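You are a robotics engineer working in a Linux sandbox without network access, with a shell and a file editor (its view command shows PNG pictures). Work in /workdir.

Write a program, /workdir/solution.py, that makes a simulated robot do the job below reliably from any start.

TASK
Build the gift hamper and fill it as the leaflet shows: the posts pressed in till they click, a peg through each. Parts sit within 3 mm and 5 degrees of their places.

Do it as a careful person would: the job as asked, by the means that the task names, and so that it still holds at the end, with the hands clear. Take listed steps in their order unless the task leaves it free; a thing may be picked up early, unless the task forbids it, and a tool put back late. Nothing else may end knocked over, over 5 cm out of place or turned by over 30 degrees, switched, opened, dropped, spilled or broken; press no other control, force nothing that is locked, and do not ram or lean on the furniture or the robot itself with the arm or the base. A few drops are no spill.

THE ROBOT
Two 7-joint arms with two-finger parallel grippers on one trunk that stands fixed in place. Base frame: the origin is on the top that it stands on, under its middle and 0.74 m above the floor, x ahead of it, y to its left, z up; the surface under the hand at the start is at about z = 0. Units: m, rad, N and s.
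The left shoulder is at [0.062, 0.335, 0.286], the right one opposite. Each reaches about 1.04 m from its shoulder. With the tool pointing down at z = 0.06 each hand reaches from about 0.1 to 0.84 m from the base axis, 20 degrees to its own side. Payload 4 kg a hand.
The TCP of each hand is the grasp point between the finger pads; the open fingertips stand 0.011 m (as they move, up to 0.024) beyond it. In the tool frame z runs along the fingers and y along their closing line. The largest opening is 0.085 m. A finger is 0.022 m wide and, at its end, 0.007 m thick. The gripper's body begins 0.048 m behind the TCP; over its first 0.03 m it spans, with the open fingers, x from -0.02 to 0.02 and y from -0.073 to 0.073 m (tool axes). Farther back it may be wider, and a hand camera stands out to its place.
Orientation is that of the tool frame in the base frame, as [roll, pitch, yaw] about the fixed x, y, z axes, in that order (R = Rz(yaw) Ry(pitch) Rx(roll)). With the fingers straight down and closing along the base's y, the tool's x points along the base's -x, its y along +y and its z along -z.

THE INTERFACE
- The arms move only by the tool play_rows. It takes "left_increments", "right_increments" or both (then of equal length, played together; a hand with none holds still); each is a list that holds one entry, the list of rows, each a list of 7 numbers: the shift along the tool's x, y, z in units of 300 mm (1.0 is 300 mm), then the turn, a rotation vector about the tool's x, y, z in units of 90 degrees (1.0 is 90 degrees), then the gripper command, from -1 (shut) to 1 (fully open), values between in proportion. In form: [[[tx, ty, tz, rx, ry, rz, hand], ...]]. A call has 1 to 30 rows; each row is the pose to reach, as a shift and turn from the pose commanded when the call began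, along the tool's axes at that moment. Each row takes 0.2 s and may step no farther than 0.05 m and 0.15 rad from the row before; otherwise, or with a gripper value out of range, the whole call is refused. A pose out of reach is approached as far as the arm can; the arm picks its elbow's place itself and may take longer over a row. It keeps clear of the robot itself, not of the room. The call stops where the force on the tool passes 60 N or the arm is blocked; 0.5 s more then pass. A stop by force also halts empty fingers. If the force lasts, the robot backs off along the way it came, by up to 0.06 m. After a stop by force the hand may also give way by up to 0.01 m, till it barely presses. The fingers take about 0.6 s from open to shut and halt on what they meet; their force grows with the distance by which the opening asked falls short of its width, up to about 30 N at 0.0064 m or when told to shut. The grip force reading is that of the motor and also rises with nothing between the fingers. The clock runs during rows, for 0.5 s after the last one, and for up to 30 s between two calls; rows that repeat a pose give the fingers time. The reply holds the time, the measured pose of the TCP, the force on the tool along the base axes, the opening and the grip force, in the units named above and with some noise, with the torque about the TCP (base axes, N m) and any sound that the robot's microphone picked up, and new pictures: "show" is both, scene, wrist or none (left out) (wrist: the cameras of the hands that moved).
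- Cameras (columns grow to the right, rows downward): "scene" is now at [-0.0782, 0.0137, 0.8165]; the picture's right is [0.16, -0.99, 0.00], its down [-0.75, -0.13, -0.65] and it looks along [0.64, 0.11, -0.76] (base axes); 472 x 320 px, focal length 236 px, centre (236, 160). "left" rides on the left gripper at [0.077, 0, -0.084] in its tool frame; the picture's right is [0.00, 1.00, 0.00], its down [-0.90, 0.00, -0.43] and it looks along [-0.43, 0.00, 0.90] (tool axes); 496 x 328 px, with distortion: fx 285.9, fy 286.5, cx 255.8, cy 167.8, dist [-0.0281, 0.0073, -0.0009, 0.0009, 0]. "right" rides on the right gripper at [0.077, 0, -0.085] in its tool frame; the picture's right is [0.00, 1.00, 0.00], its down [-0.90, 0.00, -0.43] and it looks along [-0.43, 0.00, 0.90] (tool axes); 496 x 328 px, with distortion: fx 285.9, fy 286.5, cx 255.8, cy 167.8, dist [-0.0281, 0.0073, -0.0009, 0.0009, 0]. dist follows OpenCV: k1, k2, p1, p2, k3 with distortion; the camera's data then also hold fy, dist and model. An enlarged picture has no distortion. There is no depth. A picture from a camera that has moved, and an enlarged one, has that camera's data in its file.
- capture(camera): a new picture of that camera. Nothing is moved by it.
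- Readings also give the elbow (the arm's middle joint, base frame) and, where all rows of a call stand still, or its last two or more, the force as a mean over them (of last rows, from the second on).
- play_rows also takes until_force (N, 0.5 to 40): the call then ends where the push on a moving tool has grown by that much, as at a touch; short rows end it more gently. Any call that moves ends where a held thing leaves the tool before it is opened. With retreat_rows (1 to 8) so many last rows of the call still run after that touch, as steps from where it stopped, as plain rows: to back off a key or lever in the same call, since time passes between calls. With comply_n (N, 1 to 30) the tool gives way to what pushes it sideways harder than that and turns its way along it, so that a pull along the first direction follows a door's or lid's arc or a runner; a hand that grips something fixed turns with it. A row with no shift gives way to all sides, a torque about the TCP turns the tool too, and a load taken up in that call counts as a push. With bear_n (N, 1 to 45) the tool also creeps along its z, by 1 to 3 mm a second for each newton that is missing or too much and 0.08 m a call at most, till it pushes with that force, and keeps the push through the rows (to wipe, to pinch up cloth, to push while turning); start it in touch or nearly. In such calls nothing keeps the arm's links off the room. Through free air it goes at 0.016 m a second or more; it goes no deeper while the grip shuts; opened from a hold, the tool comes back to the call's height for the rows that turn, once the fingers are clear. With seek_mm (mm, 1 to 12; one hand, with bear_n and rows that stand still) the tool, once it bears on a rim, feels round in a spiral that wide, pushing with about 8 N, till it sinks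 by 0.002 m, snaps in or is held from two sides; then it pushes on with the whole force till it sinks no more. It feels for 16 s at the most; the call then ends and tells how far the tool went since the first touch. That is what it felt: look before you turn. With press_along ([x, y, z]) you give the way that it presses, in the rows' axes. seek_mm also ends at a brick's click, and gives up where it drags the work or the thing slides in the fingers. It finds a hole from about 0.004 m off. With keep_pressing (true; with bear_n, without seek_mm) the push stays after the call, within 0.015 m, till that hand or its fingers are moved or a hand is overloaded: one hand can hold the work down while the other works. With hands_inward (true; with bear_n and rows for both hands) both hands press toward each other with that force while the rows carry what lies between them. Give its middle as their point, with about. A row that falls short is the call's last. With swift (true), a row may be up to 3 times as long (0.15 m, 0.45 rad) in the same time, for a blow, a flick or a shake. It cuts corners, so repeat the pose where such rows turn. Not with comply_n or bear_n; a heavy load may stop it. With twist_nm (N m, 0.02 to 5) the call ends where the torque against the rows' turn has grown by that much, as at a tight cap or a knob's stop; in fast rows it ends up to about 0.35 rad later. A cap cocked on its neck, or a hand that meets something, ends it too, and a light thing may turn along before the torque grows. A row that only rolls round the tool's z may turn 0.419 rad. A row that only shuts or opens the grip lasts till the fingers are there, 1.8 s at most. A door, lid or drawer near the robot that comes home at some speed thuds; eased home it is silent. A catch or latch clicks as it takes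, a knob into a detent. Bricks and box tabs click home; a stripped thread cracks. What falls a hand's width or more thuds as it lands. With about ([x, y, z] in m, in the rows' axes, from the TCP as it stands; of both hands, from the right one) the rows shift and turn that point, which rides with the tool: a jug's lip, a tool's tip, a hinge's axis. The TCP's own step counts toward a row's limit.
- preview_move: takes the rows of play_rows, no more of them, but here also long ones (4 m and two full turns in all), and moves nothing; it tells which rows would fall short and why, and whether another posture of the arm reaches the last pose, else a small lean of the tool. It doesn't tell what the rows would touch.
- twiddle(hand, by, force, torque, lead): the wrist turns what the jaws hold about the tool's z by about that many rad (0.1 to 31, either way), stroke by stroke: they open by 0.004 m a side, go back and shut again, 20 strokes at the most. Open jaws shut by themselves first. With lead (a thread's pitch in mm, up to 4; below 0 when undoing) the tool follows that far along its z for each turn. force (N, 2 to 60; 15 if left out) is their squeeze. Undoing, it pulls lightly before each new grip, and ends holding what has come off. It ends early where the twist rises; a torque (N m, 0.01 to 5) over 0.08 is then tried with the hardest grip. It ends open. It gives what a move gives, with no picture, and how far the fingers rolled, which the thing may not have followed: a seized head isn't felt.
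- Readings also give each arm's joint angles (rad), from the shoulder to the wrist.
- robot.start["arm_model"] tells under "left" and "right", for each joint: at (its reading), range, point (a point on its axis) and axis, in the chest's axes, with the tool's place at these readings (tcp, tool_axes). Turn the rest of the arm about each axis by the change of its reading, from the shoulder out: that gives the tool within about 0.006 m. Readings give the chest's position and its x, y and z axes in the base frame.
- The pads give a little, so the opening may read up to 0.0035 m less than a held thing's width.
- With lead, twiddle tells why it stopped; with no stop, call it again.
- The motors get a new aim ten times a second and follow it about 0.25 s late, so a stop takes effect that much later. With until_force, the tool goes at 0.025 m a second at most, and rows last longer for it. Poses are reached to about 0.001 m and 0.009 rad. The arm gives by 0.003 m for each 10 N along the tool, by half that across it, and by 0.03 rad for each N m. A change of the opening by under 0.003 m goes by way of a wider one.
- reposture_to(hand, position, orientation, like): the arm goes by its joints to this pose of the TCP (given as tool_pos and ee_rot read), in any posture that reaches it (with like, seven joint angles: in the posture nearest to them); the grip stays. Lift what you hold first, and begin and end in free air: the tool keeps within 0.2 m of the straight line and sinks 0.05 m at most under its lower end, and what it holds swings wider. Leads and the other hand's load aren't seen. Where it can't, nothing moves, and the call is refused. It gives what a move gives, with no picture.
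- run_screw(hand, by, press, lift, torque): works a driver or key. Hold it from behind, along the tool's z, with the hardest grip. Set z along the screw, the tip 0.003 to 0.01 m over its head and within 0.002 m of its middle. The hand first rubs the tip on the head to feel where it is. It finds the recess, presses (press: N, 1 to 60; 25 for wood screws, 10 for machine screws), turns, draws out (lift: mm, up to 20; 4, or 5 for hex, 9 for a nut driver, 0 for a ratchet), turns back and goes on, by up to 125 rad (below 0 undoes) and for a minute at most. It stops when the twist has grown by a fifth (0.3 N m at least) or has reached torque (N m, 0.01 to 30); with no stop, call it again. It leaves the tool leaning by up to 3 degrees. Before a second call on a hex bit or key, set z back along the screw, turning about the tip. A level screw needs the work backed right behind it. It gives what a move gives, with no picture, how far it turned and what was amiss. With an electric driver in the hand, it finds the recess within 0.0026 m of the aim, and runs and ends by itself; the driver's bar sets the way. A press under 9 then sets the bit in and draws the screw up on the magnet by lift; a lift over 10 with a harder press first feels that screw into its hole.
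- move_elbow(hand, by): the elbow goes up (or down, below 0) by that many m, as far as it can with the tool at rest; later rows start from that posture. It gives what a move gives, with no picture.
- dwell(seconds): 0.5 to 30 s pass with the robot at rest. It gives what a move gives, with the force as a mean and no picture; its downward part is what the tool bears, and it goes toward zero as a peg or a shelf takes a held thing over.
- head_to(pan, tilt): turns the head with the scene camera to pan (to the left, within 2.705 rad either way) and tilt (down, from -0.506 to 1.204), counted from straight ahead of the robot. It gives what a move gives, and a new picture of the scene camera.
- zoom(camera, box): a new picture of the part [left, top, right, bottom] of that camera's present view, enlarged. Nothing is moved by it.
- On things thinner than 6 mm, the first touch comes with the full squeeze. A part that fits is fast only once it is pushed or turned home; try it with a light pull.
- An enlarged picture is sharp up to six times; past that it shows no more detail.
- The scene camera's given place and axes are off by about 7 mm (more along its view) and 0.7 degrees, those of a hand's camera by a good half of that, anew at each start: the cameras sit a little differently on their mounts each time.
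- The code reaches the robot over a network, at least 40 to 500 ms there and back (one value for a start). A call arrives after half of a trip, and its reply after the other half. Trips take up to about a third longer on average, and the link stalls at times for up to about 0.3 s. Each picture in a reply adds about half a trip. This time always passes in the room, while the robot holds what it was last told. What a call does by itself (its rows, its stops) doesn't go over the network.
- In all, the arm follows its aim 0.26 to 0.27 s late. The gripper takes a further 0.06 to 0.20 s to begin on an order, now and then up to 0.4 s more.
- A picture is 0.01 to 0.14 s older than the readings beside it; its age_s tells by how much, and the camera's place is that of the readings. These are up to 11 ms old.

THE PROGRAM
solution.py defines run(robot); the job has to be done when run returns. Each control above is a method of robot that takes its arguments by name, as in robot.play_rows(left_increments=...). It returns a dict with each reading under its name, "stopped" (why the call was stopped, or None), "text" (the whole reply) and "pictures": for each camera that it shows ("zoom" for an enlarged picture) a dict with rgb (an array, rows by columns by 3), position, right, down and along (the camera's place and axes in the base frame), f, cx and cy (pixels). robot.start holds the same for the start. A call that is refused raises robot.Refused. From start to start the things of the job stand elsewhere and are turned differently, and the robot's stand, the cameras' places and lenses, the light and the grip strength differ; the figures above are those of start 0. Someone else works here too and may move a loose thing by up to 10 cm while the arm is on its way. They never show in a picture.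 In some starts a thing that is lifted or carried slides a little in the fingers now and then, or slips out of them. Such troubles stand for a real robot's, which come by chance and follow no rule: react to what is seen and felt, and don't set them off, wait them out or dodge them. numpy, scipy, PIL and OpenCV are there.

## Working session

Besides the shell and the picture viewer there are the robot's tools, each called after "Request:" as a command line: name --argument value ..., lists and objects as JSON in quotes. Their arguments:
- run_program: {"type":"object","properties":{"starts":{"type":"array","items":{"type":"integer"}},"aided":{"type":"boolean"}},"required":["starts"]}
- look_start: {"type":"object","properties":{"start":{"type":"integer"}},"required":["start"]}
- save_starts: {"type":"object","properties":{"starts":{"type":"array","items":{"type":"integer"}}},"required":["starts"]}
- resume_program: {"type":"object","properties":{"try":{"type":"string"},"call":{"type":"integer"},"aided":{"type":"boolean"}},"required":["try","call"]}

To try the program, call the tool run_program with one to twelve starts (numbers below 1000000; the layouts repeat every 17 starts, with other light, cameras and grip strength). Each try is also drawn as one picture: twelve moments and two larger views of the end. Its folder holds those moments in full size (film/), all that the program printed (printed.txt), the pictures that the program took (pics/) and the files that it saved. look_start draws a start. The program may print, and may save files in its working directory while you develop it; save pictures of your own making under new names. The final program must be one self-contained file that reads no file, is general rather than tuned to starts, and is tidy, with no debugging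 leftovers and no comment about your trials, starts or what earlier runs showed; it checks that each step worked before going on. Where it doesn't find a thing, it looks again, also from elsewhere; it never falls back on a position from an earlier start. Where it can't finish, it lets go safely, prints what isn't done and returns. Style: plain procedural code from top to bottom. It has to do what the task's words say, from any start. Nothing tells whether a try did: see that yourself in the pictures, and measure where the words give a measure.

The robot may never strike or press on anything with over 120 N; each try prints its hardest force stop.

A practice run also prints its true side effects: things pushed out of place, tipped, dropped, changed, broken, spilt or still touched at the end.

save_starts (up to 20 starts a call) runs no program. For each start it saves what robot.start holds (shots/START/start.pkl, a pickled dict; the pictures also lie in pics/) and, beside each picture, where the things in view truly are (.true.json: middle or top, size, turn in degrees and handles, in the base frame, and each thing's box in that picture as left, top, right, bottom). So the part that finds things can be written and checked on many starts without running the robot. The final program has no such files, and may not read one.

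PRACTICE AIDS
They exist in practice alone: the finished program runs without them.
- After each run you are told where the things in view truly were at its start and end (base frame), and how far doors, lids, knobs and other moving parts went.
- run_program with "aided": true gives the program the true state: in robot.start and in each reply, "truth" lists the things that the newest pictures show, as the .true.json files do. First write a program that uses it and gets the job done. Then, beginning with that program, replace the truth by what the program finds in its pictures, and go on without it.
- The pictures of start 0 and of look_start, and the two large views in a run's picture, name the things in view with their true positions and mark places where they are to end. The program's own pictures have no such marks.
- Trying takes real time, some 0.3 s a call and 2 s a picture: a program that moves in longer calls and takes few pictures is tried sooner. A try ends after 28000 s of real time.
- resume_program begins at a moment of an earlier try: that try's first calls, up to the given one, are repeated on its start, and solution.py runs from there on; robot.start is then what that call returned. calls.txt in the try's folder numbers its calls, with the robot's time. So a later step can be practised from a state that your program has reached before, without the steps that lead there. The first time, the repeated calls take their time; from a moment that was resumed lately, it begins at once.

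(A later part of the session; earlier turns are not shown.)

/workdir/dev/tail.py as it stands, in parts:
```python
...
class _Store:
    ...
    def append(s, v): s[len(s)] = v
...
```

Request:
run_program --starts '[400,401,402,403,404,405,406,407,408,409,410,411]'

```text
start 400: the program ran to its end; ended at 1495 s after 856 calls; force stops 0; side effects: none; picture: runs/028_start400/film.png
truly, at the start (base frame, m): hamper plinth middle [0.551, 0.135, 0.008], turned 87.0 degrees; deep hamper tray middle [0.437, 0.437, 0.03], turned -17.0 degrees; shallow hamper tray middle [0.523, -0.083, 0.021], turned 98.0 degrees; long notched divider middle [0.706, 0.129, 0.02], turned 86.0 degrees; short notched divider middle [0.732, 0.127, 0.02], turned 86.0 degrees; plain divider middle [0.784, 0.123, 0.018], turned 86.0 degrees; plain divider middle [0.758, 0.125, 0.018], turned 86.0 degrees; small dark honey jar middle [0.47, 0.297, 0.021], turned 44.0 degrees; small dark honey jar middle [0.385, 0.171, 0.021], turned -125.0 degrees; small pale honey jar middle [0.744, 0.323, 0.021], turned -121.0 degrees; small pale honey jar middle [0.647, 0.34, 0.021], turned -105.0 degrees; red tea bar middle [0.691, 0.563, 0.012], turned 179.0 degrees; green tea bar middle [0.412, 0.617, 0.012], turned -20.0 degrees; blue tea bar middle [0.699, 0.437, 0.012], turned 90.0 degrees; hamper lid middle [0.556, -0.326, 0.014], turned -11.0 degrees; hamper handle rail middle [0.762, -0.08, 0.007], turned 94.0 degrees
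truly, at the end (base frame, m): hamper plinth middle [0.551, 0.135, 0.008], turned 87.0 degrees; deep hamper tray middle [0.551, 0.136, 0.041], turned 87.0 degrees; shallow hamper tray middle [0.551, 0.135, 0.086], turned -93.0 degrees; long notched divider middle [0.55, 0.136, 0.035], turned 87.0 degrees; short notched divider middle [0.55, 0.136, 0.035], turned -3.0 degrees; plain divider middle [0.552, 0.16, 0.087], turned 177.0 degrees; plain divider middle [0.549, 0.11, 0.087], turned 177.0 degrees; small dark honey jar middle [0.525, 0.175, 0.041], turned -71.0 degrees; small pale honey jar middle [0.52, 0.1, 0.041], turned 123.0 degrees; small pale honey jar middle [0.581, 0.171, 0.041], turned -41.0 degrees; red tea bar middle [0.549, 0.085, 0.086], turned -93.0 degrees; green tea bar middle [0.552, 0.136, 0.086], turned -94.0 degrees; blue tea bar middle [0.554, 0.186, 0.086], turned 88.0 degrees; hamper lid middle [0.551, 0.135, 0.114], turned 87.0 degrees; bamboo peg middle [0.556, 0.223, 0.175], turned -93.0 degrees; bamboo peg middle [0.546, 0.046, 0.175], turned 87.0 degrees
Setback with the shallow tray: the shallow tray is not where it was.
The hamper is built and filled.

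start 401: the program ran to its end; ended at 1683 s after 830 calls; force stops 0; side effects: none; picture: runs/028_start401/film.png
truly, at the start (base frame, m): hamper plinth middle [0.555, 0.12, 0.008], turned 90.0 degrees; deep hamper tray middle [0.453, 0.355, 0.03], turned 161.0 degrees; shallow hamper tray middle [0.481, -0.101, 0.021], turned 103.0 degrees; long notched divider middle [0.684, 0.105, 0.02], turned 92.0 degrees; short notched divider middle [0.71, 0.106, 0.02], turned 92.0 degrees; plain divider middle [0.762, 0.108, 0.018], turned 92.0 degrees; plain divider middle [0.736, 0.107, 0.018], turned 92.0 degrees; small dark honey jar middle [0.419, 0.114, 0.021], turned 21.0 degrees; small dark honey jar middle [0.418, 0.558, 0.021], turned 25.0 degrees; small pale honey jar middle [0.8, 0.353, 0.021], turned 7.0 degrees; small pale honey jar middle [0.67, 0.274, 0.021], turned 124.0 degrees; red tea bar middle [0.692, 0.385, 0.012], turned -81.0 degrees; green tea bar middle [0.579, 0.573, 0.012], turned -52.0 degrees; blue tea bar middle [0.761, 0.564, 0.012], turned -149.0 degrees; hamper lid middle [0.463, -0.292, 0.014], turned 180.0 degrees; bamboo peg middle [0.765, -0.243, 0.005], turned 5.0 degrees
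truly, at the end (base frame, m): hamper plinth middle [0.554, 0.116, 0.008], turned 90.0 degrees; deep hamper tray middle [0.554, 0.116, 0.041], turned -90.0 degrees; shallow hamper tray middle [0.554, 0.116, 0.086], turned -90.0 degrees; long notched divider middle [0.554, 0.116, 0.035], turned 90.0 degrees; short notched divider middle [0.554, 0.116, 0.035], turned 0.0 degrees; plain divider middle [0.554, 0.142, 0.087], turned -180.0 degrees; plain divider middle [0.554, 0.091, 0.087], turned -180.0 degrees; small dark honey jar middle [0.584, 0.078, 0.041], turned -42.0 degrees; small pale honey jar middle [0.581, 0.153, 0.041], turned 9.0 degrees; small pale honey jar middle [0.525, 0.079, 0.041], turned 12.0 degrees; red tea bar middle [0.556, 0.065, 0.086], turned -90.0 degrees; green tea bar middle [0.556, 0.116, 0.086], turned -89.0 degrees; blue tea bar middle [0.554, 0.168, 0.086], turned -90.0 degrees; hamper lid middle [0.554, 0.116, 0.114], turned -90.0 degrees; bamboo peg middle [0.553, 0.203, 0.175], turned 90.0 degrees; bamboo peg middle [0.554, 0.026, 0.175], turned 90.0 degrees
The hamper is built and filled.

start 402: the program ran to its end; ended at 1734 s after 978 calls; force stops 0; side effects: none; picture: runs/028_start402/film.png
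truly, at the start (base frame, m): hamper plinth middle [0.573, 0.13, 0.008], turned 88.0 degrees; deep hamper tray middle [0.462, 0.352, 0.03], turned 88.0 degrees; shallow hamper tray middle [0.492, -0.085, 0.021], turned -178.0 degrees; long notched divider middle [0.693, 0.106, 0.02], turned 87.0 degrees; short notched divider middle [0.719, 0.105, 0.02], turned 87.0 degrees; plain divider middle [0.771, 0.103, 0.018], turned 87.0 degrees; plain divider middle [0.745, 0.104, 0.018], turned 87.0 degrees; small dark honey jar middle [0.662, 0.293, 0.021], turned 67.0 degrees; small dark honey jar middle [0.761, 0.355, 0.021], turned -49.0 degrees; small pale honey jar middle [0.789, 0.261, 0.021], turned -36.0 degrees; small pale honey jar middle [0.674, 0.617, 0.021], turned 42.0 degrees; red tea bar middle [0.692, 0.471, 0.012], turned 138.0 degrees; green tea bar middle [0.395, 0.518, 0.012], turned -170.0 degrees; blue tea bar middle [0.495, 0.563, 0.012], turned 0.0 degrees; hamper lid middle [0.606, -0.313, 0.014], turned 165.0 degrees; hamper handle rail middle [0.787, -0.097, 0.007], turned 95.0 degrees
truly, at the end (base frame, m): hamper plinth middle [0.574, 0.131, 0.008], turned 88.0 degrees; deep hamper tray middle [0.574, 0.131, 0.041], turned -92.0 degrees; shallow hamper tray middle [0.575, 0.131, 0.086], turned -92.0 degrees; long notched divider middle [0.574, 0.131, 0.035], turned 88.0 degrees; short notched divider middle [0.574, 0.131, 0.035], turned -2.0 degrees; plain divider middle [0.576, 0.156, 0.087], turned 178.0 degrees; plain divider middle [0.574, 0.105, 0.087], turned 178.0 degrees; small dark honey jar middle [0.548, 0.17, 0.041], turned -26.0 degrees; small dark honey jar middle [0.602, 0.094, 0.041], turned -172.0 degrees; small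 pale honey jar middle [0.605, 0.168, 0.041], turned -39.0 degrees; small pale honey jar middle [0.544, 0.095, 0.041], turned -51.0 degrees; red tea bar middle [0.573, 0.079, 0.086], turned 87.0 degrees; green tea bar middle [0.576, 0.131, 0.086], turned -92.0 degrees; blue tea bar middle [0.577, 0.182, 0.086], turned -93.0 degrees; hamper lid middle [0.575, 0.13, 0.114], turned -92.0 degrees; bamboo peg middle [0.578, 0.219, 0.175], turned -93.0 degrees
Setback with the pale jar: the pale jar is not where it was.
Setback with the dark jar: the dark jar slipped out of the fingers.
Setback with the rail: the rail does not lie in the fingers as it should.
Setback with the rail: the rail slipped out of the fingers.
The hamper is built and filled.

start 403: the program ran to its end; ended at 1618 s after 813 calls; force stops 0; side effects: none; picture: runs/028_start403/film.png
truly, at the start (base frame, m): hamper plinth middle [0.573, 0.113, 0.008], turned 91.0 degrees; deep hamper tray middle [0.441, 0.353, 0.03], turned 24.0 degrees; shallow hamper tray middle [0.535, -0.119, 0.021], turned 90.0 degrees; long notched divider middle [0.708, 0.112, 0.02], turned 81.0 degrees; short notched divider middle [0.734, 0.107, 0.02], turned 81.0 degrees; plain divider middle [0.785, 0.099, 0.018], turned 81.0 degrees; plain divider middle [0.76, 0.103, 0.018], turned 81.0 degrees; small dark honey jar middle [0.758, 0.478, 0.021], turned 73.0 degrees; small dark honey jar middle [0.628, 0.35, 0.021], turned 35.0 degrees; small pale honey jar middle [0.61, 0.491, 0.021], turned -15.0 degrees; small pale honey jar middle [0.409, 0.198, 0.021], turned 55.0 degrees; red tea bar middle [0.372, 0.537, 0.012], turned 170.0 degrees; green tea bar middle [0.753, 0.33, 0.012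], turned 35.0 degrees; blue tea bar middle [0.676, 0.609, 0.012], turned -113.0 degrees; hamper lid middle [0.555, -0.308, 0.014], turned 16.0 degrees; bamboo peg middle [0.726, -0.248, 0.005], turned 100.0 degrees
truly, at the end (base frame, m): hamper plinth middle [0.573, 0.114, 0.008], turned 91.0 degrees; deep hamper tray middle [0.573, 0.114, 0.041], turned -89.0 degrees; shallow hamper tray middle [0.573, 0.114, 0.086], turned 91.0 degrees; long notched divider middle [0.573, 0.114, 0.035], turned 91.0 degrees; short notched divider middle [0.573, 0.114, 0.035], turned 1.0 degrees; plain divider middle [0.572, 0.139, 0.087], turned -179.0 degrees; plain divider middle [0.574, 0.089, 0.087], turned -179.0 degrees; small dark honey jar middle [0.602, 0.077, 0.041], turned 29.0 degrees; small dark honey jar middle [0.544, 0.15, 0.041], turned -53.0 degrees; small pale honey jar middle [0.6, 0.152, 0.041], turned -58.0 degrees; small pale honey jar middle [0.546, 0.077, 0.041], turned 79.0 degrees; red tea bar middle [0.574, 0.064, 0.086], turned 91.0 degrees; green tea bar middle [0.574, 0.115, 0.086], turned 91.0 degrees; blue tea bar middle [0.571, 0.165, 0.086], turned -89.0 degrees; hamper lid middle [0.573, 0.114, 0.114], turned 91.0 degrees; bamboo peg middle [0.575, 0.025, 0.175], turned 92.0 degrees
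Setback with the rail: the rail is not where it was.
The hamper is built and filled.

start 404: the program ran to its end; ended at 1370 s after 834 calls; force stops 0; side effects: none; picture: runs/028_start404/film.png
truly, at the start (base frame, m): hamper plinth middle [0.538, 0.12, 0.008], turned 94.0 degrees; deep hamper tray middle [0.544, 0.329, 0.03], turned 92.0 degrees; shallow hamper tray middle [0.509, -0.167, 0.021], turned 82.0 degrees; long notched divider middle [0.681, 0.113, 0.02], turned 100.0 degrees; short notched divider middle [0.706, 0.118, 0.02], turned 100.0 degrees; plain divider middle [0.758, 0.127, 0.018], turned 100.0 degrees; plain divider middle [0.732, 0.122, 0.018], turned 100.0 degrees; small dark honey jar middle [0.665, 0.312, 0.021], turned 59.0 degrees; small dark honey jar middle [0.789, 0.542, 0.021], turned 59.0 degrees; small pale honey jar middle [0.771, 0.248, 0.021], turned 51.0 degrees; small pale honey jar middle [0.403, 0.522, 0.021], turned -110.0 degrees; red tea bar middle [0.695, 0.442, 0.012], turned 171.0 degrees; green tea bar middle [0.579, 0.459, 0.012], turned -104.0 degrees; blue tea bar middle [0.525, 0.591, 0.012], turned -41.0 degrees; hamper lid middle [0.548, -0.334, 0.014], turned 1.0 degrees; hamper handle rail middle [0.753, -0.103, 0.007], turned 89.0 degrees
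truly, at the end (base frame, m): hamper plinth middle [0.538, 0.12, 0.008], turned 94.0 degrees; deep hamper tray middle [0.538, 0.12, 0.041], turned -86.0 degrees; shallow hamper tray middle [0.538, 0.12, 0.086], turned 94.0 degrees; long notched divider middle [0.538, 0.12, 0.035], turned 94.0 degrees; short notched divider middle [0.538, 0.12, 0.035], turned 4.0 degrees; plain divider middle [0.536, 0.146, 0.087], turned -176.0 degrees; plain divider middle [0.54, 0.095, 0.087], turned -176.0 degrees; small dark honey jar middle [0.508, 0.156, 0.041], turned 63.0 degrees; small dark honey jar middle [0.57, 0.085, 0.041], turned 86.0 degrees; small pale honey jar middle [0.563, 0.16, 0.041], turned 100.0 degrees; small pale honey jar middle [0.513, 0.081, 0.041], turned -106.0 degrees; red tea bar middle [0.542, 0.07, 0.086], turned 94.0 degrees; green tea bar middle [0.538, 0.12, 0.086], turned -86.0 degrees; blue tea bar middle [0.533, 0.17, 0.086], turned -86.0 degrees; hamper lid middle [0.538, 0.12, 0.114], turned -86.0 degrees; bamboo peg middle [0.544, 0.031, 0.175], turned 95.0 degrees
The hamper is built and filled.

start 405: the program ran to its end; ended at 1594 s after 861 calls; force stops 0; side effects: none; picture: runs/028_start405/film.png
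truly, at the start (base frame, m): hamper plinth middle [0.511, 0.138, 0.008], turned 177.0 degrees; deep hamper tray middle [0.443, 0.33, 0.03], turned -178.0 degrees; shallow hamper tray middle [0.498, -0.07, 0.021], turned -101.0 degrees; long notched divider middle [0.655, 0.095, 0.02], turned 91.0 degrees; short notched divider middle [0.681, 0.096, 0.02], turned 91.0 degrees; plain divider middle [0.733, 0.096, 0.018], turned 91.0 degrees; plain divider middle [0.707, 0.096, 0.018], turned 91.0 degrees; small dark honey jar middle [0.605, 0.338, 0.021], turned 75.0 degrees; small dark honey jar middle [0.8, 0.276, 0.021], turned -6.0 degrees; small pale honey jar middle [0.709, 0.247, 0.021], turned 110.0 degrees; small pale honey jar middle [0.745, 0.557, 0.021], turned 133.0 degrees; red tea bar middle [0.714, 0.386, 0.012], turned -141.0 degrees; green tea bar middle [0.476, 0.565, 0.012], turned -10.0 degrees; blue tea bar middle [0.604, 0.507, 0.012], turned -4.0 degrees; hamper lid middle [0.543, -0.308, 0.014], turned 82.0 degrees; hamper handle rail middle [0.796, -0.094, 0.007], turned -96.0 degrees
truly, at the end (base frame, m): hamper plinth middle [0.511, 0.138, 0.008], turned 177.0 degrees; deep hamper tray middle [0.51, 0.138, 0.041], turned 177.0 degrees; shallow hamper tray middle [0.51, 0.138, 0.086], turned -3.0 degrees; long notched divider middle [0.51, 0.138, 0.035], turned 178.0 degrees; short notched divider middle [0.51, 0.139, 0.035], turned 87.0 degrees; plain divider middle [0.484, 0.14, 0.087], turned 87.0 degrees; plain divider middle [0.535, 0.137, 0.087], turned 87.0 degrees; small dark honey jar middle [0.471, 0.111, 0.041], turned -179.0 degrees; small dark honey jar middle [0.548, 0.165, 0.041], turned 79.0 degrees; small pale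 honey jar middle [0.545, 0.109, 0.041], turned 59.0 degrees; small pale honey jar middle [0.474, 0.169, 0.041], turned 40.0 degrees; red tea bar middle [0.56, 0.135, 0.086], turned 177.0 degrees; green tea bar middle [0.509, 0.138, 0.086], turned 177.0 degrees; blue tea bar middle [0.458, 0.139, 0.086], turned -3.0 degrees; hamper lid middle [0.51, 0.137, 0.114], turned -3.0 degrees; bamboo peg middle [0.424, 0.141, 0.175], turned -3.0 degrees
Setback with the short divider: the short divider slipped out of the fingers.
Setback with the dark jar: the dark jar is not where it was.
The hamper is built and filled.

start 406: the program ran to its end; ended at 1614 s after 933 calls; force stops 0; side effects: none; picture: runs/028_start406/film.png
truly, at the start (base frame, m): hamper plinth middle [0.572, 0.131, 0.008], turned 87.0 degrees; deep hamper tray middle [0.505, 0.343, 0.03], turned 91.0 degrees; shallow hamper tray middle [0.501, -0.086, 0.021], turned 105.0 degrees; long notched divider middle [0.685, 0.109, 0.02], turned 93.0 degrees; short notched divider middle [0.711, 0.11, 0.02], turned 93.0 degrees; plain divider middle [0.763, 0.112, 0.018], turned 93.0 degrees; plain divider middle [0.737, 0.111, 0.018], turned 93.0 degrees; small dark honey jar middle [0.662, 0.434, 0.021], turned 80.0 degrees; small dark honey jar middle [0.63, 0.295, 0.021], turned -89.0 degrees; small pale honey jar middle [0.728, 0.245, 0.021], turned 119.0 degrees; small pale honey jar middle [0.741, 0.347, 0.021], turned 5.0 degrees; red tea bar middle [0.741, 0.549, 0.012], turned 31.0 degrees; green tea bar middle [0.449, 0.531, 0.012], turned -135.0 degrees; blue tea bar middle [0.583, 0.546, 0.012], turned -159.0 degrees; hamper lid middle [0.546, -0.301, 0.014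], turned 100.0 degrees; bamboo peg middle [0.803, -0.295, 0.005], turned -141.0 degrees
truly, at the end (base frame, m): hamper plinth middle [0.572, 0.131, 0.008], turned 87.0 degrees; deep hamper tray middle [0.572, 0.131, 0.041], turned 87.0 degrees; shallow hamper tray middle [0.571, 0.13, 0.086], turned -93.0 degrees; long notched divider middle [0.572, 0.131, 0.035], turned 87.0 degrees; short notched divider middle [0.572, 0.131, 0.035], turned -3.0 degrees; plain divider middle [0.572, 0.155, 0.087], turned 177.0 degrees; plain divider middle [0.569, 0.105, 0.087], turned 177.0 degrees; small dark honey jar middle [0.598, 0.093, 0.041], turned 99.0 degrees; small dark honey jar middle [0.546, 0.169, 0.041], turned 169.0 degrees; small pale honey jar middle [0.541, 0.095, 0.041], turned -153.0 degrees; small pale honey jar middle [0.601, 0.165, 0.041], turned -65.0 degrees; red tea bar middle [0.569, 0.078, 0.086], turned 87.0 degrees; green tea bar middle [0.57, 0.129, 0.086], turned 87.0 degrees; blue tea bar middle [0.573, 0.181, 0.086], turned 87.0 degrees; hamper lid middle [0.571, 0.13, 0.114], turned 87.0 degrees; bamboo peg middle [0.567, 0.044, 0.175], turned -93.0 degrees
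Setback with the dark jar: the dark jar does not sit in its place.
Setback with the dark jar: the dark jar is not where it was.
The hamper is built and filled.

start 407: the program ran to its end; ended at 1493 s after 821 calls; force stops 0; side effects: none; picture: runs/028_start407/film.png
truly, at the start (base frame, m): hamper plinth middle [0.533, 0.162, 0.008], turned 77.0 degrees; deep hamper tray middle [0.442, 0.416, 0.03], turned -115.0 degrees; shallow hamper tray middle [0.514, -0.115, 0.021], turned -87.0 degrees; long notched divider middle [0.703, 0.145, 0.02], turned 82.0 degrees; short notched divider middle [0.729, 0.141, 0.02], turned 82.0 degrees; plain divider middle [0.78, 0.135, 0.018], turned 82.0 degrees; plain divider middle [0.754, 0.138, 0.018], turned 82.0 degrees; small dark honey jar middle [0.599, 0.363, 0.021], turned -78.0 degrees; small dark honey jar middle [0.768, 0.299, 0.021], turned 176.0 degrees; small pale honey jar middle [0.769, 0.391, 0.021], turned 39.0 degrees; small pale honey jar middle [0.683, 0.321, 0.021], turned -21.0 degrees; red tea bar middle [0.742, 0.552, 0.012], turned 126.0 degrees; green tea bar middle [0.407, 0.597, 0.012], turned 60.0 degrees; blue tea bar middle [0.617, 0.579, 0.012], turned -18.0 degrees; hamper lid middle [0.556, -0.327, 0.014], turned -16.0 degrees; bamboo peg middle [0.724, -0.259, 0.005], turned -127.0 degrees
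truly, at the end (base frame, m): hamper plinth middle [0.534, 0.164, 0.008], turned 77.0 degrees; deep hamper tray middle [0.534, 0.165, 0.041], turned 78.0 degrees; shallow hamper tray middle [0.534, 0.164, 0.086], turned 78.0 degrees; long notched divider middle [0.534, 0.164, 0.035], turned 78.0 degrees; short notched divider middle [0.533, 0.165, 0.035], turned -12.0 degrees; plain divider middle [0.539, 0.188, 0.087], turned 168.0 degrees; plain divider middle [0.529, 0.139, 0.087], turned 168.0 degrees; small dark honey jar middle [0.514, 0.207, 0.041], turned 157.0 degrees; small dark honey jar middle [0.553, 0.122, 0.041], turned 141.0 degrees; small pale honey jar middle [0.571, 0.196, 0.041], turned 50.0 degrees; small pale honey jar middle [0.498, 0.135, 0.041], turned -123.0 degrees; green tea bar middle [0.534, 0.164, 0.086], turned 78.0 degrees; blue tea bar middle [0.544, 0.214, 0.086], turned -102.0 degrees; hamper lid middle [0.535, 0.164, 0.114], turned 78.0 degrees; bamboo peg middle [0.515, 0.076, 0.175], turned -101.0 degrees; bamboo peg middle [0.554, 0.252, 0.175], turned 78.0 degrees
Setback with the deep tray: the deep tray is not where it was.
The hamper is built and filled.

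start 408: the program ran to its end; ended at 1494 s after 822 calls; force stops 0; side effects: none; picture: runs/028_start408/film.png
truly, at the start (base frame, m): hamper plinth middle [0.512, 0.126, 0.008], turned 101.0 degrees; deep hamper tray middle [0.491, 0.374, 0.03], turned 106.0 degrees; shallow hamper tray middle [0.484, -0.095, 0.021], turned 86.0 degrees; long notched divider middle [0.654, 0.087, 0.02], turned 95.0 degrees; short notched divider middle [0.68, 0.09, 0.02], turned 95.0 degrees; plain divider middle [0.732, 0.094, 0.018], turned 95.0 degrees; plain divider middle [0.706, 0.092, 0.018], turned 95.0 degrees; small dark honey jar middle [0.663, 0.356, 0.021], turned 152.0 degrees; small dark honey jar middle [0.78, 0.431, 0.021], turned 68.0 degrees; small pale honey jar middle [0.674, 0.224, 0.021], turned -88.0 degrees; small pale honey jar middle [0.76, 0.31, 0.021], turned -124.0 degrees; red tea bar middle [0.706, 0.559, 0.012], turned -177.0 degrees; green tea bar middle [0.431, 0.561, 0.012], turned -17.0 degrees; blue tea bar middle [0.642, 0.46, 0.012], turned 3.0 degrees; hamper lid middle [0.549, -0.312, 0.014], turned -167.0 degrees; bamboo peg middle [0.699, -0.253, 0.005], turned -108.0 degrees
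truly, at the end (base frame, m): hamper plinth middle [0.512, 0.125, 0.008], turned 100.0 degrees; deep hamper tray middle [0.512, 0.125, 0.041], turned -79.0 degrees; shallow hamper tray middle [0.511, 0.125, 0.086], turned -79.0 degrees; long notched divider middle [0.512, 0.125, 0.035], turned -79.0 degrees; short notched divider middle [0.511, 0.125, 0.035], turned 11.0 degrees; plain divider middle [0.507, 0.15, 0.087], turned -169.0 degrees; plain divider middle [0.516, 0.1, 0.087], turned 11.0 degrees; small dark honey jar middle [0.477, 0.157, 0.041], turned 95.0 degrees; small dark honey jar middle [0.547, 0.093, 0.041], turned 56.0 degrees; small pale honey jar middle [0.49, 0.084, 0.041], turned -77.0 degrees; small pale honey jar middle [0.532, 0.167, 0.041], turned 134.0 degrees; red tea bar middle [0.521, 0.076, 0.086], turned 101.0 degrees; green tea bar middle [0.512, 0.126, 0.086], turned -80.0 degrees; blue tea bar middle [0.502, 0.174, 0.086], turned -80.0 degrees; hamper lid middle [0.511, 0.126, 0.114], turned -79.0 degrees; bamboo peg middle [0.529, 0.039, 0.175], turned -80.0 degrees
The hamper is built and filled.

start 409: the program ran to its end; ended at 1474 s after 831 calls; force stops 0; side effects: none; picture: runs/028_start409/film.png
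truly, at the start (base frame, m): hamper plinth middle [0.516, 0.107, 0.008], turned 91.0 degrees; deep hamper tray middle [0.461, 0.346, 0.03], turned -21.0 degrees; shallow hamper tray middle [0.509, -0.113, 0.021], turned 85.0 degrees; long notched divider middle [0.656, 0.122, 0.02], turned 86.0 degrees; short notched divider middle [0.682, 0.12, 0.02], turned 86.0 degrees; plain divider middle [0.734, 0.116, 0.018], turned 86.0 degrees; plain divider middle [0.708, 0.118, 0.018], turned 86.0 degrees; small dark honey jar middle [0.751, 0.279, 0.021], turned 145.0 degrees; small dark honey jar middle [0.435, 0.589, 0.021], turned -38.0 degrees; small pale honey jar middle [0.623, 0.436, 0.021], turned -36.0 degrees; small pale honey jar middle [0.722, 0.382, 0.021], turned 61.0 degrees; red tea bar middle [0.733, 0.537, 0.012], turned 50.0 degrees; green tea bar middle [0.455, 0.473, 0.012], turned 92.0 degrees; blue tea bar middle [0.587, 0.622, 0.012], turned -50.0 degrees; hamper lid middle [0.513, -0.309, 0.014], turned -109.0 degrees; bamboo peg middle [0.729, -0.249, 0.005], turned 38.0 degrees
truly, at the end (base frame, m): hamper plinth middle [0.516, 0.106, 0.008], turned 91.0 degrees; deep hamper tray middle [0.517, 0.107, 0.041], turned 91.0 degrees; shallow hamper tray middle [0.516, 0.107, 0.086], turned 91.0 degrees; long notched divider middle [0.517, 0.107, 0.035], turned 91.0 degrees; short notched divider middle [0.516, 0.107, 0.035], turned 1.0 degrees; plain divider middle [0.515, 0.132, 0.087], turned 1.0 degrees; plain divider middle [0.516, 0.082, 0.087], turned 1.0 degrees; small dark honey jar middle [0.546, 0.069, 0.041], turned 102.0 degrees; small dark honey jar middle [0.487, 0.145, 0.041], turned -81.0 degrees; small pale honey jar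 middle [0.489, 0.068, 0.041], turned 78.0 degrees; small pale honey jar middle [0.543, 0.143, 0.041], turned 107.0 degrees; red tea bar middle [0.517, 0.056, 0.086], turned 91.0 degrees; green tea bar middle [0.515, 0.107, 0.086], turned 92.0 degrees; blue tea bar middle [0.514, 0.157, 0.086], turned -89.0 degrees; hamper lid middle [0.515, 0.107, 0.114], turned -89.0 degrees; bamboo peg middle [0.518, 0.019, 0.175], turned 91.0 degrees
The hamper is built and filled.

start 410: the program ran to its end; ended at 1377 s after 782 calls; force stops 0; side effects: none; picture: runs/028_start410/film.png
truly, at the start (base frame, m): hamper plinth middle [0.566, 0.114, 0.008], turned 88.0 degrees; deep hamper tray middle [0.439, 0.335, 0.03], turned -84.0 degrees; shallow hamper tray middle [0.494, -0.097, 0.021], turned 85.0 degrees; long notched divider middle [0.686, 0.151, 0.02], turned 93.0 degrees; short notched divider middle [0.712, 0.152, 0.02], turned 93.0 degrees; plain divider middle [0.764, 0.155, 0.018], turned 93.0 degrees; plain divider middle [0.738, 0.153, 0.018], turned 93.0 degrees; small dark honey jar middle [0.69, 0.293, 0.021], turned -66.0 degrees; small dark honey jar middle [0.447, 0.072, 0.021], turned -175.0 degrees; small pale honey jar middle [0.778, 0.292, 0.021], turned 24.0 degrees; small pale honey jar middle [0.589, 0.389, 0.021], turned -179.0 degrees; red tea bar middle [0.754, 0.473, 0.012], turned -153.0 degrees; green tea bar middle [0.502, 0.506, 0.012], turned 85.0 degrees; blue tea bar middle [0.62, 0.491, 0.012], turned 162.0 degrees; hamper lid middle [0.588, -0.304, 0.014], turned -73.0 degrees; bamboo peg middle [0.715, -0.363, 0.005], turned 98.0 degrees
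truly, at the end (base frame, m): hamper plinth middle [0.566, 0.115, 0.008], turned 88.0 degrees; deep hamper tray middle [0.566, 0.116, 0.041], turned 88.0 degrees; shallow hamper tray middle [0.566, 0.116, 0.086], turned -92.0 degrees; long notched divider middle [0.566, 0.116, 0.035], turned -93.0 degrees; short notched divider middle [0.566, 0.116, 0.035], turned -2.0 degrees; plain divider middle [0.567, 0.141, 0.087], turned 178.0 degrees; plain divider middle [0.565, 0.09, 0.087], turned 177.0 degrees; small dark honey jar middle [0.539, 0.155, 0.041], turned -114.0 degrees; small pale honey jar middle [0.596, 0.151, 0.041], turned -1.0 degrees; small pale honey jar middle [0.535, 0.079, 0.041], turned -114.0 degrees; red tea bar middle [0.564, 0.066, 0.086], turned -93.0 degrees; green tea bar middle [0.566, 0.116, 0.086], turned 87.0 degrees; blue tea bar middle [0.568, 0.166, 0.086], turned 88.0 degrees; hamper lid middle [0.565, 0.115, 0.114], turned -92.0 degrees; bamboo peg middle [0.57, 0.203, 0.175], turned -93.0 degrees; bamboo peg middle [0.563, 0.029, 0.175], turned -92.0 degrees
The hamper is built and filled.

start 411: the program ran to its end; ended at 1246 s after 741 calls; force stops 0; side effects: none; picture: runs/028_start411/film.png
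truly, at the start (base frame, m): hamper plinth middle [0.537, 0.115, 0.008], turned 91.0 degrees; deep hamper tray middle [0.468, 0.321, 0.03], turned 15.0 degrees; shallow hamper tray middle [0.499, -0.097, 0.021], turned 80.0 degrees; long notched divider middle [0.703, 0.174, 0.02], turned 101.0 degrees; short notched divider middle [0.728, 0.179, 0.02], turned 101.0 degrees; plain divider middle [0.779, 0.188, 0.018], turned 101.0 degrees; plain divider middle [0.754, 0.183, 0.018], turned 101.0 degrees; small dark honey jar middle [0.407, 0.482, 0.021], turned -35.0 degrees; small dark honey jar middle [0.547, 0.489, 0.021], turned -150.0 degrees; small pale honey jar middle [0.611, 0.273, 0.021], turned 146.0 degrees; small pale honey jar middle [0.463, 0.569, 0.021], turned -143.0 degrees; red tea bar middle [0.725, 0.36, 0.012], turned 158.0 degrees; green tea bar middle [0.642, 0.467, 0.012], turned 7.0 degrees; blue tea bar middle [0.723, 0.513, 0.012], turned -160.0 degrees; hamper lid middle [0.493, -0.319, 0.014], turned 108.0 degrees; bamboo peg middle [0.669, -0.362, 0.005], turned 102.0 degrees
truly, at the end (base frame, m): hamper plinth middle [0.537, 0.114, 0.008], turned 92.0 degrees; deep hamper tray middle [0.538, 0.114, 0.041], turned -89.0 degrees; shallow hamper tray middle [0.537, 0.114, 0.086], turned 91.0 degrees; long notched divider middle [0.538, 0.114, 0.035], turned 91.0 degrees; short notched divider middle [0.537, 0.114, 0.035], turned 1.0 degrees; plain divider middle [0.536, 0.139, 0.087], turned -179.0 degrees; plain divider middle [0.538, 0.089, 0.087], turned -179.0 degrees; small dark honey jar middle [0.566, 0.077, 0.041], turned -33.0 degrees; small dark honey jar middle [0.507, 0.149, 0.041], turned -171.0 degrees; small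 pale honey jar middle [0.564, 0.152, 0.041], turned 35.0 degrees; small pale honey jar middle [0.51, 0.076, 0.041], turned -97.0 degrees; red tea bar middle [0.537, 0.063, 0.086], turned 91.0 degrees; green tea bar middle [0.537, 0.114, 0.086], turned -89.0 degrees; blue tea bar middle [0.535, 0.166, 0.086], turned -89.0 degrees; hamper lid middle [0.536, 0.114, 0.114], turned -89.0 degrees; bamboo peg middle [0.539, 0.027, 0.175], turned 91.0 degrees
The hamper is built and filled.
```

```bash
cd /workdir && md5sum solution.py && cat dev/ends.py; ls runs/028_start400; ls runs/028_start400/pics | tail -8; ls runs/028_start400/film; cat runs/028_start400/printed.txt; tail -12 runs/028_start400/calls.txt
```

```text
203bce57cf394ac8e3b4cfadae584b2c  solution.py
# a sheet with the last close-ups of each run, from its pics/ folder
import sys,glob,cv2,numpy as np
tiles=[]
for run in sys.argv[1:]:
    f=sorted(glob.glob(f'/workdir/runs/{run}/pics/*_zoom.png'),key=lambda p:int(p.split('/')[-1].split('_')[0]))
    for p in (f[-3],f[-1]):
        im=cv2.resize(cv2.imread(p),(480,320));cv2.putText(im,run[-3:],(5,22),0,0.7,(0,255,255),2);tiles.append(im)
while len(tiles)%4: tiles.append(tiles[0]*0)
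cv2.imwrite('/workdir/pics/a.png',np.vstack([np.hstack(tiles[i:i+4]) for i in range(0,len(tiles),4)]))
calls.txt
film
film.png
pics
printed.txt
solution.py
901_zoom.json
901_zoom.png
909_zoom.json
909_zoom.png
911_zoom.json
911_zoom.png
914_zoom.json
914_zoom.png
00_0s.png
01_64s.png
02_122s.png
03_172s.png
04_242s.png
05_339s.png
06_527s.png
07_725s.png
08_899s.png
09_1053s.png
10_1303s.png
11_1495s.png
Setback with the shallow tray: the shallow tray is not where it was.
The hamper is built and filled.
845 1469.3 s play_rows
846 1470.8 s play_rows
847 1472.4 s play_rows
848 1476.1 s play_rows
849 1477.7 s play_rows
850 1477.8 s zoom
851 1481.3 s play_rows
852 1481.4 s zoom
853 1484.7 s play_rows
854 1487.7 s play_rows
855 1487.8 s zoom
856 1494.6 s play_rows
```

```bash
cd /workdir && export OMP_NUM_THREADS=1 OPENBLAS_NUM_THREADS=1 && python3 dev/ends.py 028_start40{0,1,2,3,4,5} && cp pics/a.png pics/e1.png && python3 dev/ends.py 028_start40{6,7,8,9} 028_start41{0,1} && cp pics/a.png pics/e2.png
```

```text
(no output)
```

View /workdir/pics/e1.png

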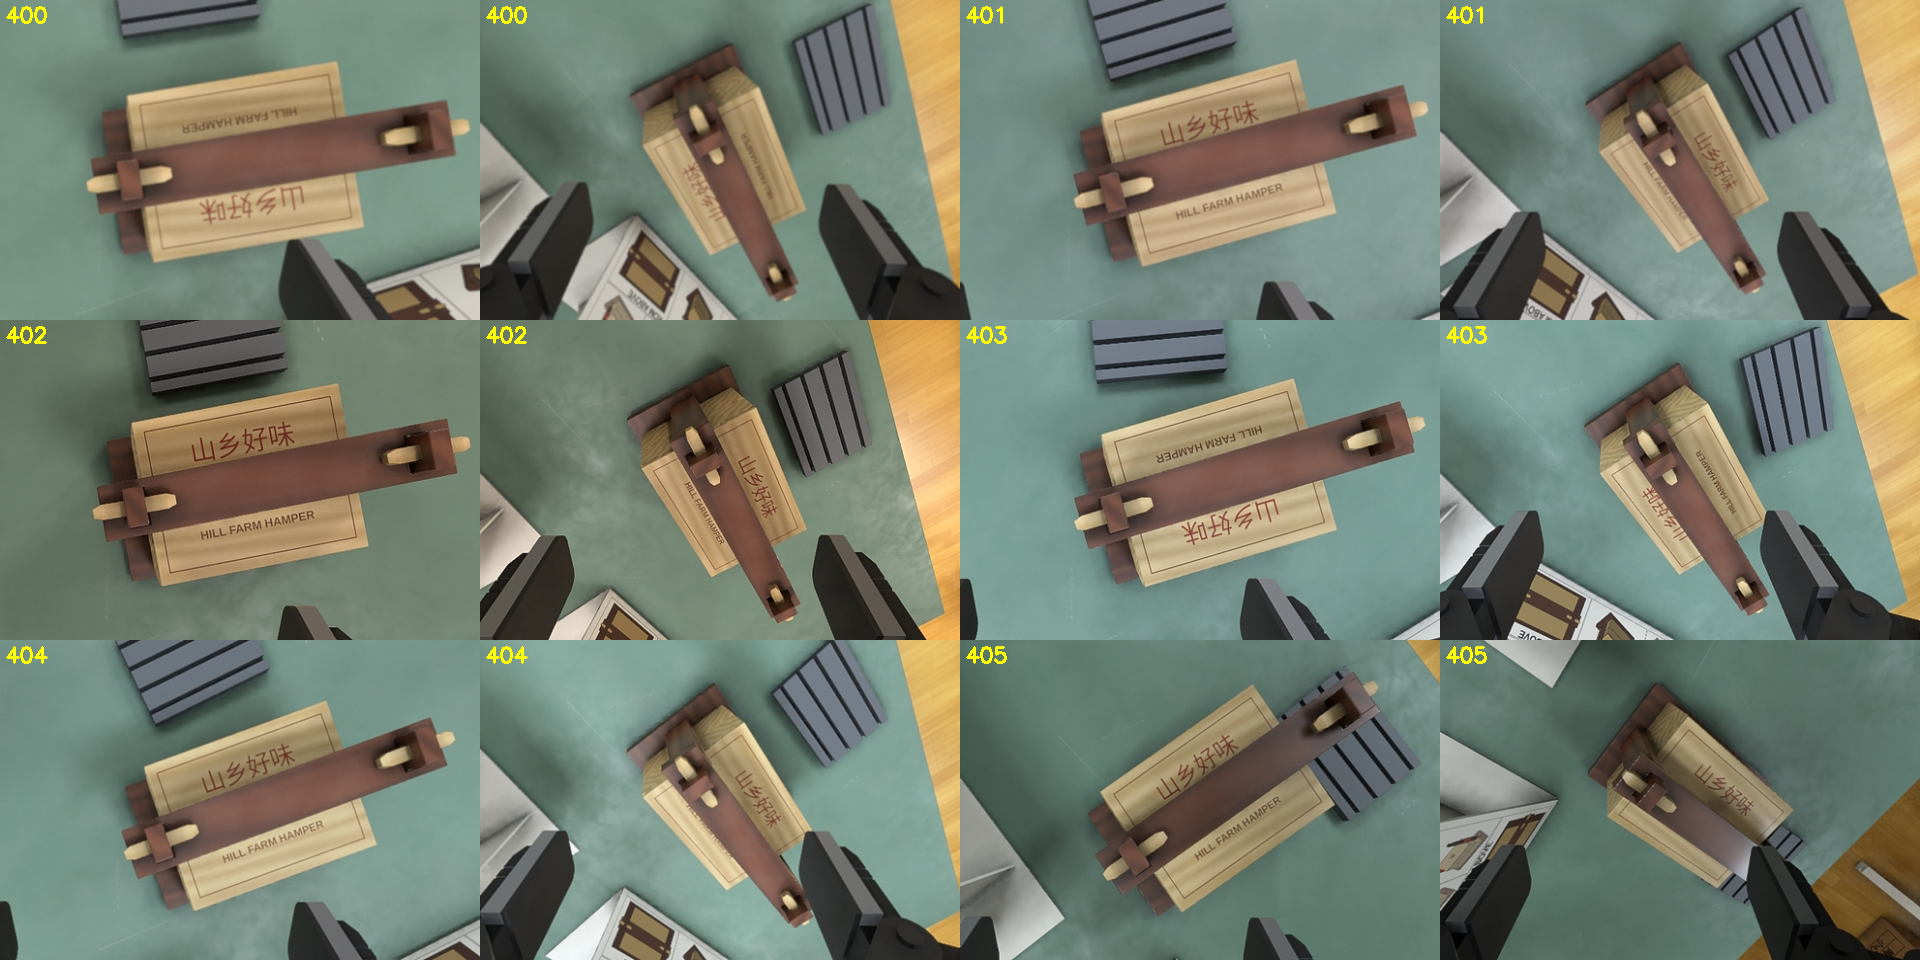

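View /workdir/pics/e2.png

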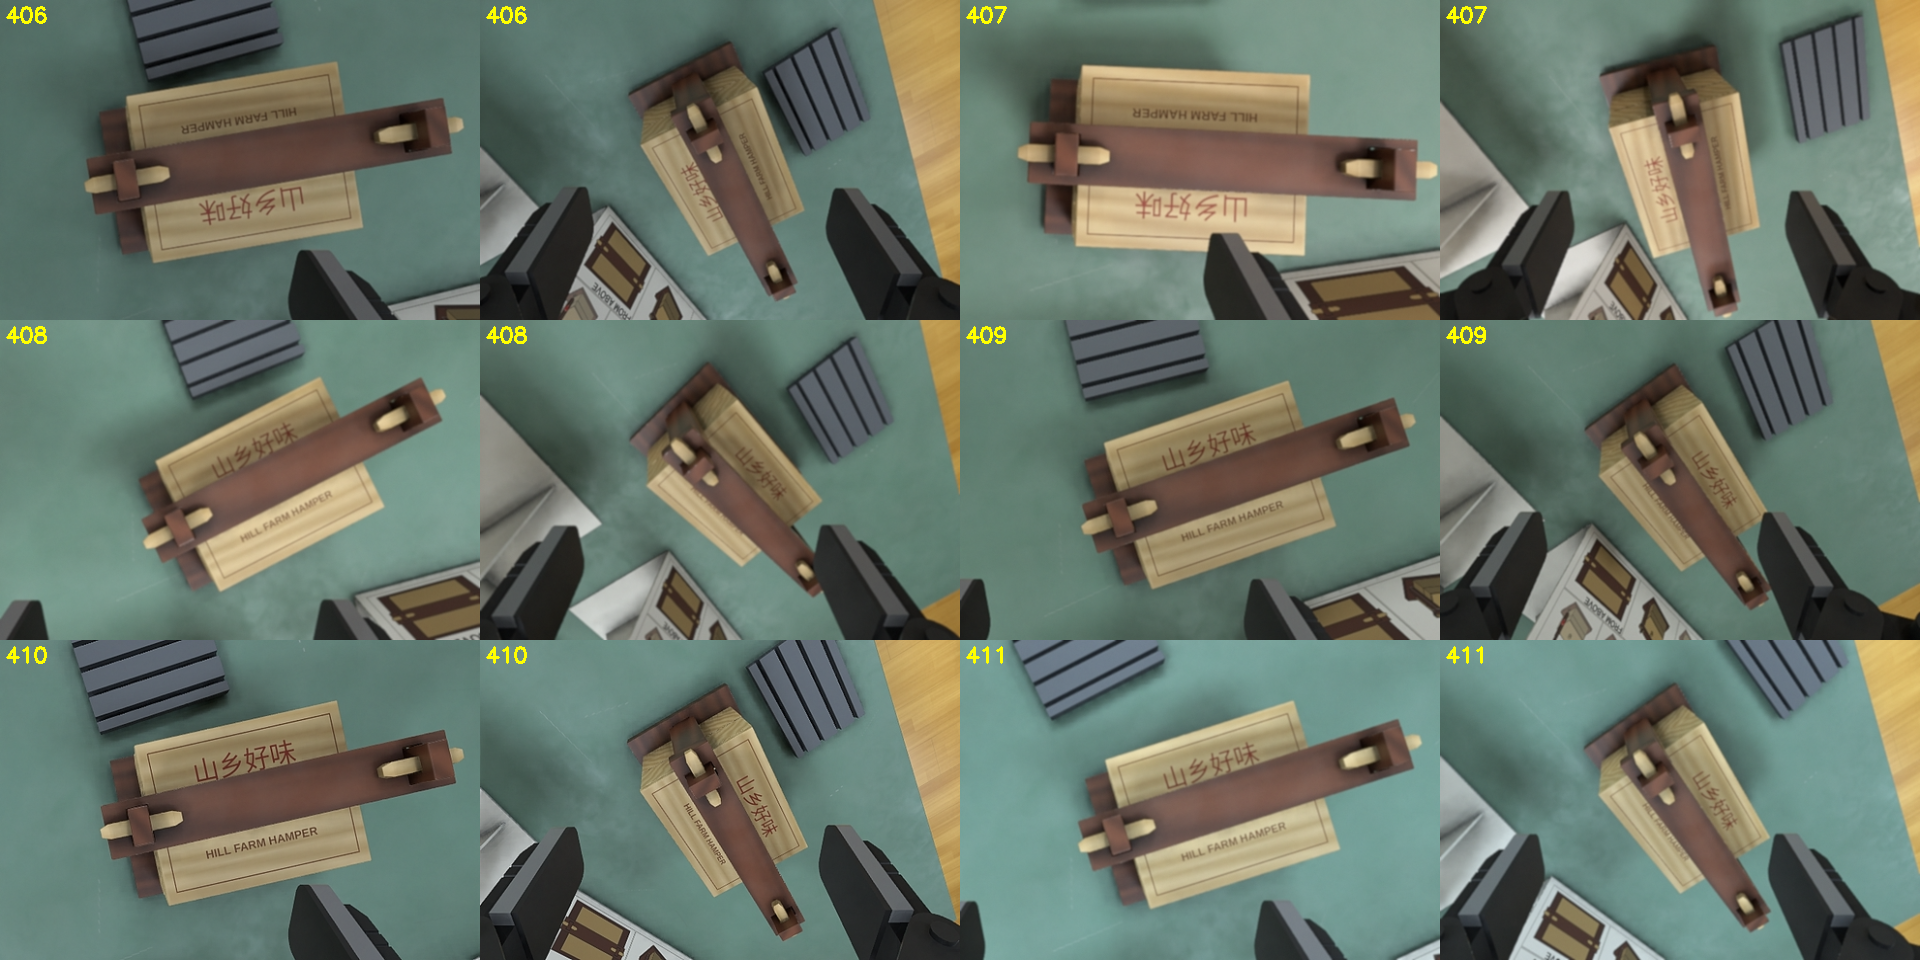

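```bash
cd /workdir && cat > dev/check028.py <<'E'
import numpy as np
T={
400:"P 551 135 87;D 551 136 87;S 551 135 -93;L 550 136 87;H 550 136 -3;V 552 160 177;V 549 110 177;d 525 175;p 520 100;p 581 171;r 549 85 -93;g 552 136 -94;b 554 186 88;I 551 135 87;G 556 223 -93;G 546 46 87",
401:"P 554 116 90;D 554 116 -90;S 554 116 -90;L 554 116 90;H 554 116 0;V 554 142 -180;V 554 91 -180;d 584 78;p 581 153;p 525 79;r 556 65 -90;g 556 116 -89;b 554 168 -90;I 554 116 -90;G 553 203 90;G 554 26 90",
402:"P 574 131 88;D 574 131 -92;S 575 131 -92;L 574 131 88;H 574 131 -2;V 576 156 178;V 574 105 178;d 548 170;d 602 94;p 605 168;p 544 95;r 573 79 87;g 576 131 -92;b 577 182 -93;I 575 130 -92;G 578 219 -93",
403:"P 573 114 91;D 573 114 -89;S 573 114 91;L 573 114 91;H 573 114 1;V 572 139 -179;V 574 89 -179;d 602 77;d 544 150;p 600 152;p 546 77;r 574 64 91;g 574 115 91;b 571 165 -89;I 573 114 91;G 575 25 92",
404:"P 538 120 94;D 538 120 -86;S 538 120 94;L 538 120 94;H 538 120 4;V 536 146 -176;V 540 95 -176;d 508 156;d 570 85;p 563 160;p 513 81;r 542 70 94;g 538 120 -86;b 533 170 -86;I 538 120 -86;G 544 31 95",
405:"P 511 138 177;D 510 138 177;S 510 138 -3;L 510 138 178;H 510 139 87;V 484 140 87;V 535 137 87;d 471 111;d 548 165;p 545 109;p 474 169;r 560 135 177;g 509 138 177;b 458 139 -3;I 510 137 -3;G 424 141 -3",
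406:"P 572 131 87;D 572 131 87;S 571 130 -93;L 572 131 87;H 572 131 -3;V 572 155 177;V 569 105 177;d 598 93;d 546 169;p 541 95;p 601 165;r 569 78 87;g 570 129 87;b 573 181 87;I 571 130 87;G 567 44 -93",
407:"P 534 164 77;D 534 165 78;S 534 164 78;L 534 164 78;H 533 165 -12;V 539 188 168;V 529 139 168;d 514 207;d 553 122;p 571 196;p 498 135;g 534 164 78;b 544 214 -102;I 535 164 78;G 515 76 -101;G 554 252 78",
408:"P 512 125 100;D 512 125 -79;S 511 125 -79;L 512 125 -79;H 511 125 11;V 507 150 -169;V 516 100 11;d 477 157;d 547 93;p 490 84;p 532 167;r 521 76 101;g 512 126 -80;b 502 174 -80;I 511 126 -79;G 529 39 -80",
409:"P 516 106 91;D 517 107 91;S 516 107 91;L 517 107 91;H 516 107 1;V 515 132 1;V 516 82 1;d 546 69;d 487 145;p 489 68;p 543 143;r 517 56 91;g 515 107 92;b 514 157 -89;I 515 107 -89;G 518 19 91",
410:"P 566 115 88;D 566 116 88;S 566 116 -92;L 566 116 -93;H 566 116 -2;V 567 141 178;V 565 90 177;d 539 155;p 596 151;p 535 79;r 564 66 -93;g 566 116 87;b 568 166 88;I 565 115 -92;G 570 203 -93;G 563 29 -92",
411:"P 537 114 92;D 538 114 -89;S 537 114 91;L 538 114 91;H 537 114 1;V 536 139 -179;V 538 89 -179;d 566 77;d 507 149;p 564 152;p 510 76;r 537 63 91;g 537 114 -89;b 535 166 -89;I 536 114 -89;G 539 27 91"}
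SEAT={'D':[(0,0)],'S':[(0,0)],'L':[(0,0)],'H':[(0,0)],'I':[(0,0)],'V':[(-25.3,0),(25.3,0)],'p':[(-37.5,28.5),(37.5,-28.5)],'d':[(37.5,28.5),(-37.5,-28.5)],'r':[(-50.7,0)],'g':[(0,0)],'b':[(50.7,0)],'G':[(-88,0),(88,0)]}
for s,t in T.items():
    rows=[r.split() for r in t.split(';')];x,y,a=map(float,rows[0][1:]);c,n=np.cos(np.radians(a)),np.sin(np.radians(a));out=[];ang=0
    for r in rows[1:]:
        d=np.array([float(r[1])-x,float(r[2])-y]);l=np.array([c*d[0]+n*d[1],-n*d[0]+c*d[1]])
        out.append((min(np.hypot(*(l-q)) for q in SEAT[r[0]]),r[0]))
        if len(r)>3: ang=max(ang,abs((float(r[3])-a-90*(r[0] in 'HV')+90)%180-90))
    print(s,'worst',[f'{k}:{v:.1f}' for v,k in sorted(out)[::-1][:4]],'angle',ang)
E
python3 dev/check028.py; for s in 400 401 402 403 404 405 406 407 408 409 410 411; do cmp solution.py runs/028_start$s/solution.py; done; head -3 runs/028_start400/calls.txt; grep -il "click\|snap" -r runs/028_start400 --include=*.txt --include=*.json | head
```

```text
400 worst ['g:1.4', 'L:1.4', 'H:1.4', 'G:1.2'] angle 1.0
401 worst ['r:2.0', 'g:2.0', 'G:2.0', 'p:1.6'] angle 1.0
402 worst ['g:2.0', 'd:1.7', 'r:1.5', 'I:1.4'] angle 1.0
403 worst ['g:1.4', 'p:1.3', 'b:1.2', 'G:1.1'] angle 1.0
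404 worst ['b:1.6', 'G:1.2', 'd:1.2', 'd:1.0'] angle 1.0
405 worst ['b:2.9', 'p:2.4', 'd:2.0', 'g:2.0'] angle 1.0
406 worst ['g:2.8', 'p:2.4', 'r:2.4', 'V:1.8'] angle 0
407 worst ['G:2.4', 'G:2.3', 'p:2.0', 'b:1.5'] angle 2.0
408 worst ['G:1.8', 'p:1.6', 'b:1.5', 'I:1.4'] angle 1.0
409 worst ['d:2.0', 'g:1.4', 'L:1.4', 'I:1.4'] angle 1.0
410 worst ['G:1.9', 'r:1.7', 'd:1.5', 'p:1.3'] angle 1.0
411 worst ['r:1.8', 'd:1.5', 'G:1.4', 'b:1.4'] angle 1.0
1 10.6 s reposture_to
2 20.5 s reposture_to
3 21.5 s play_rows
```

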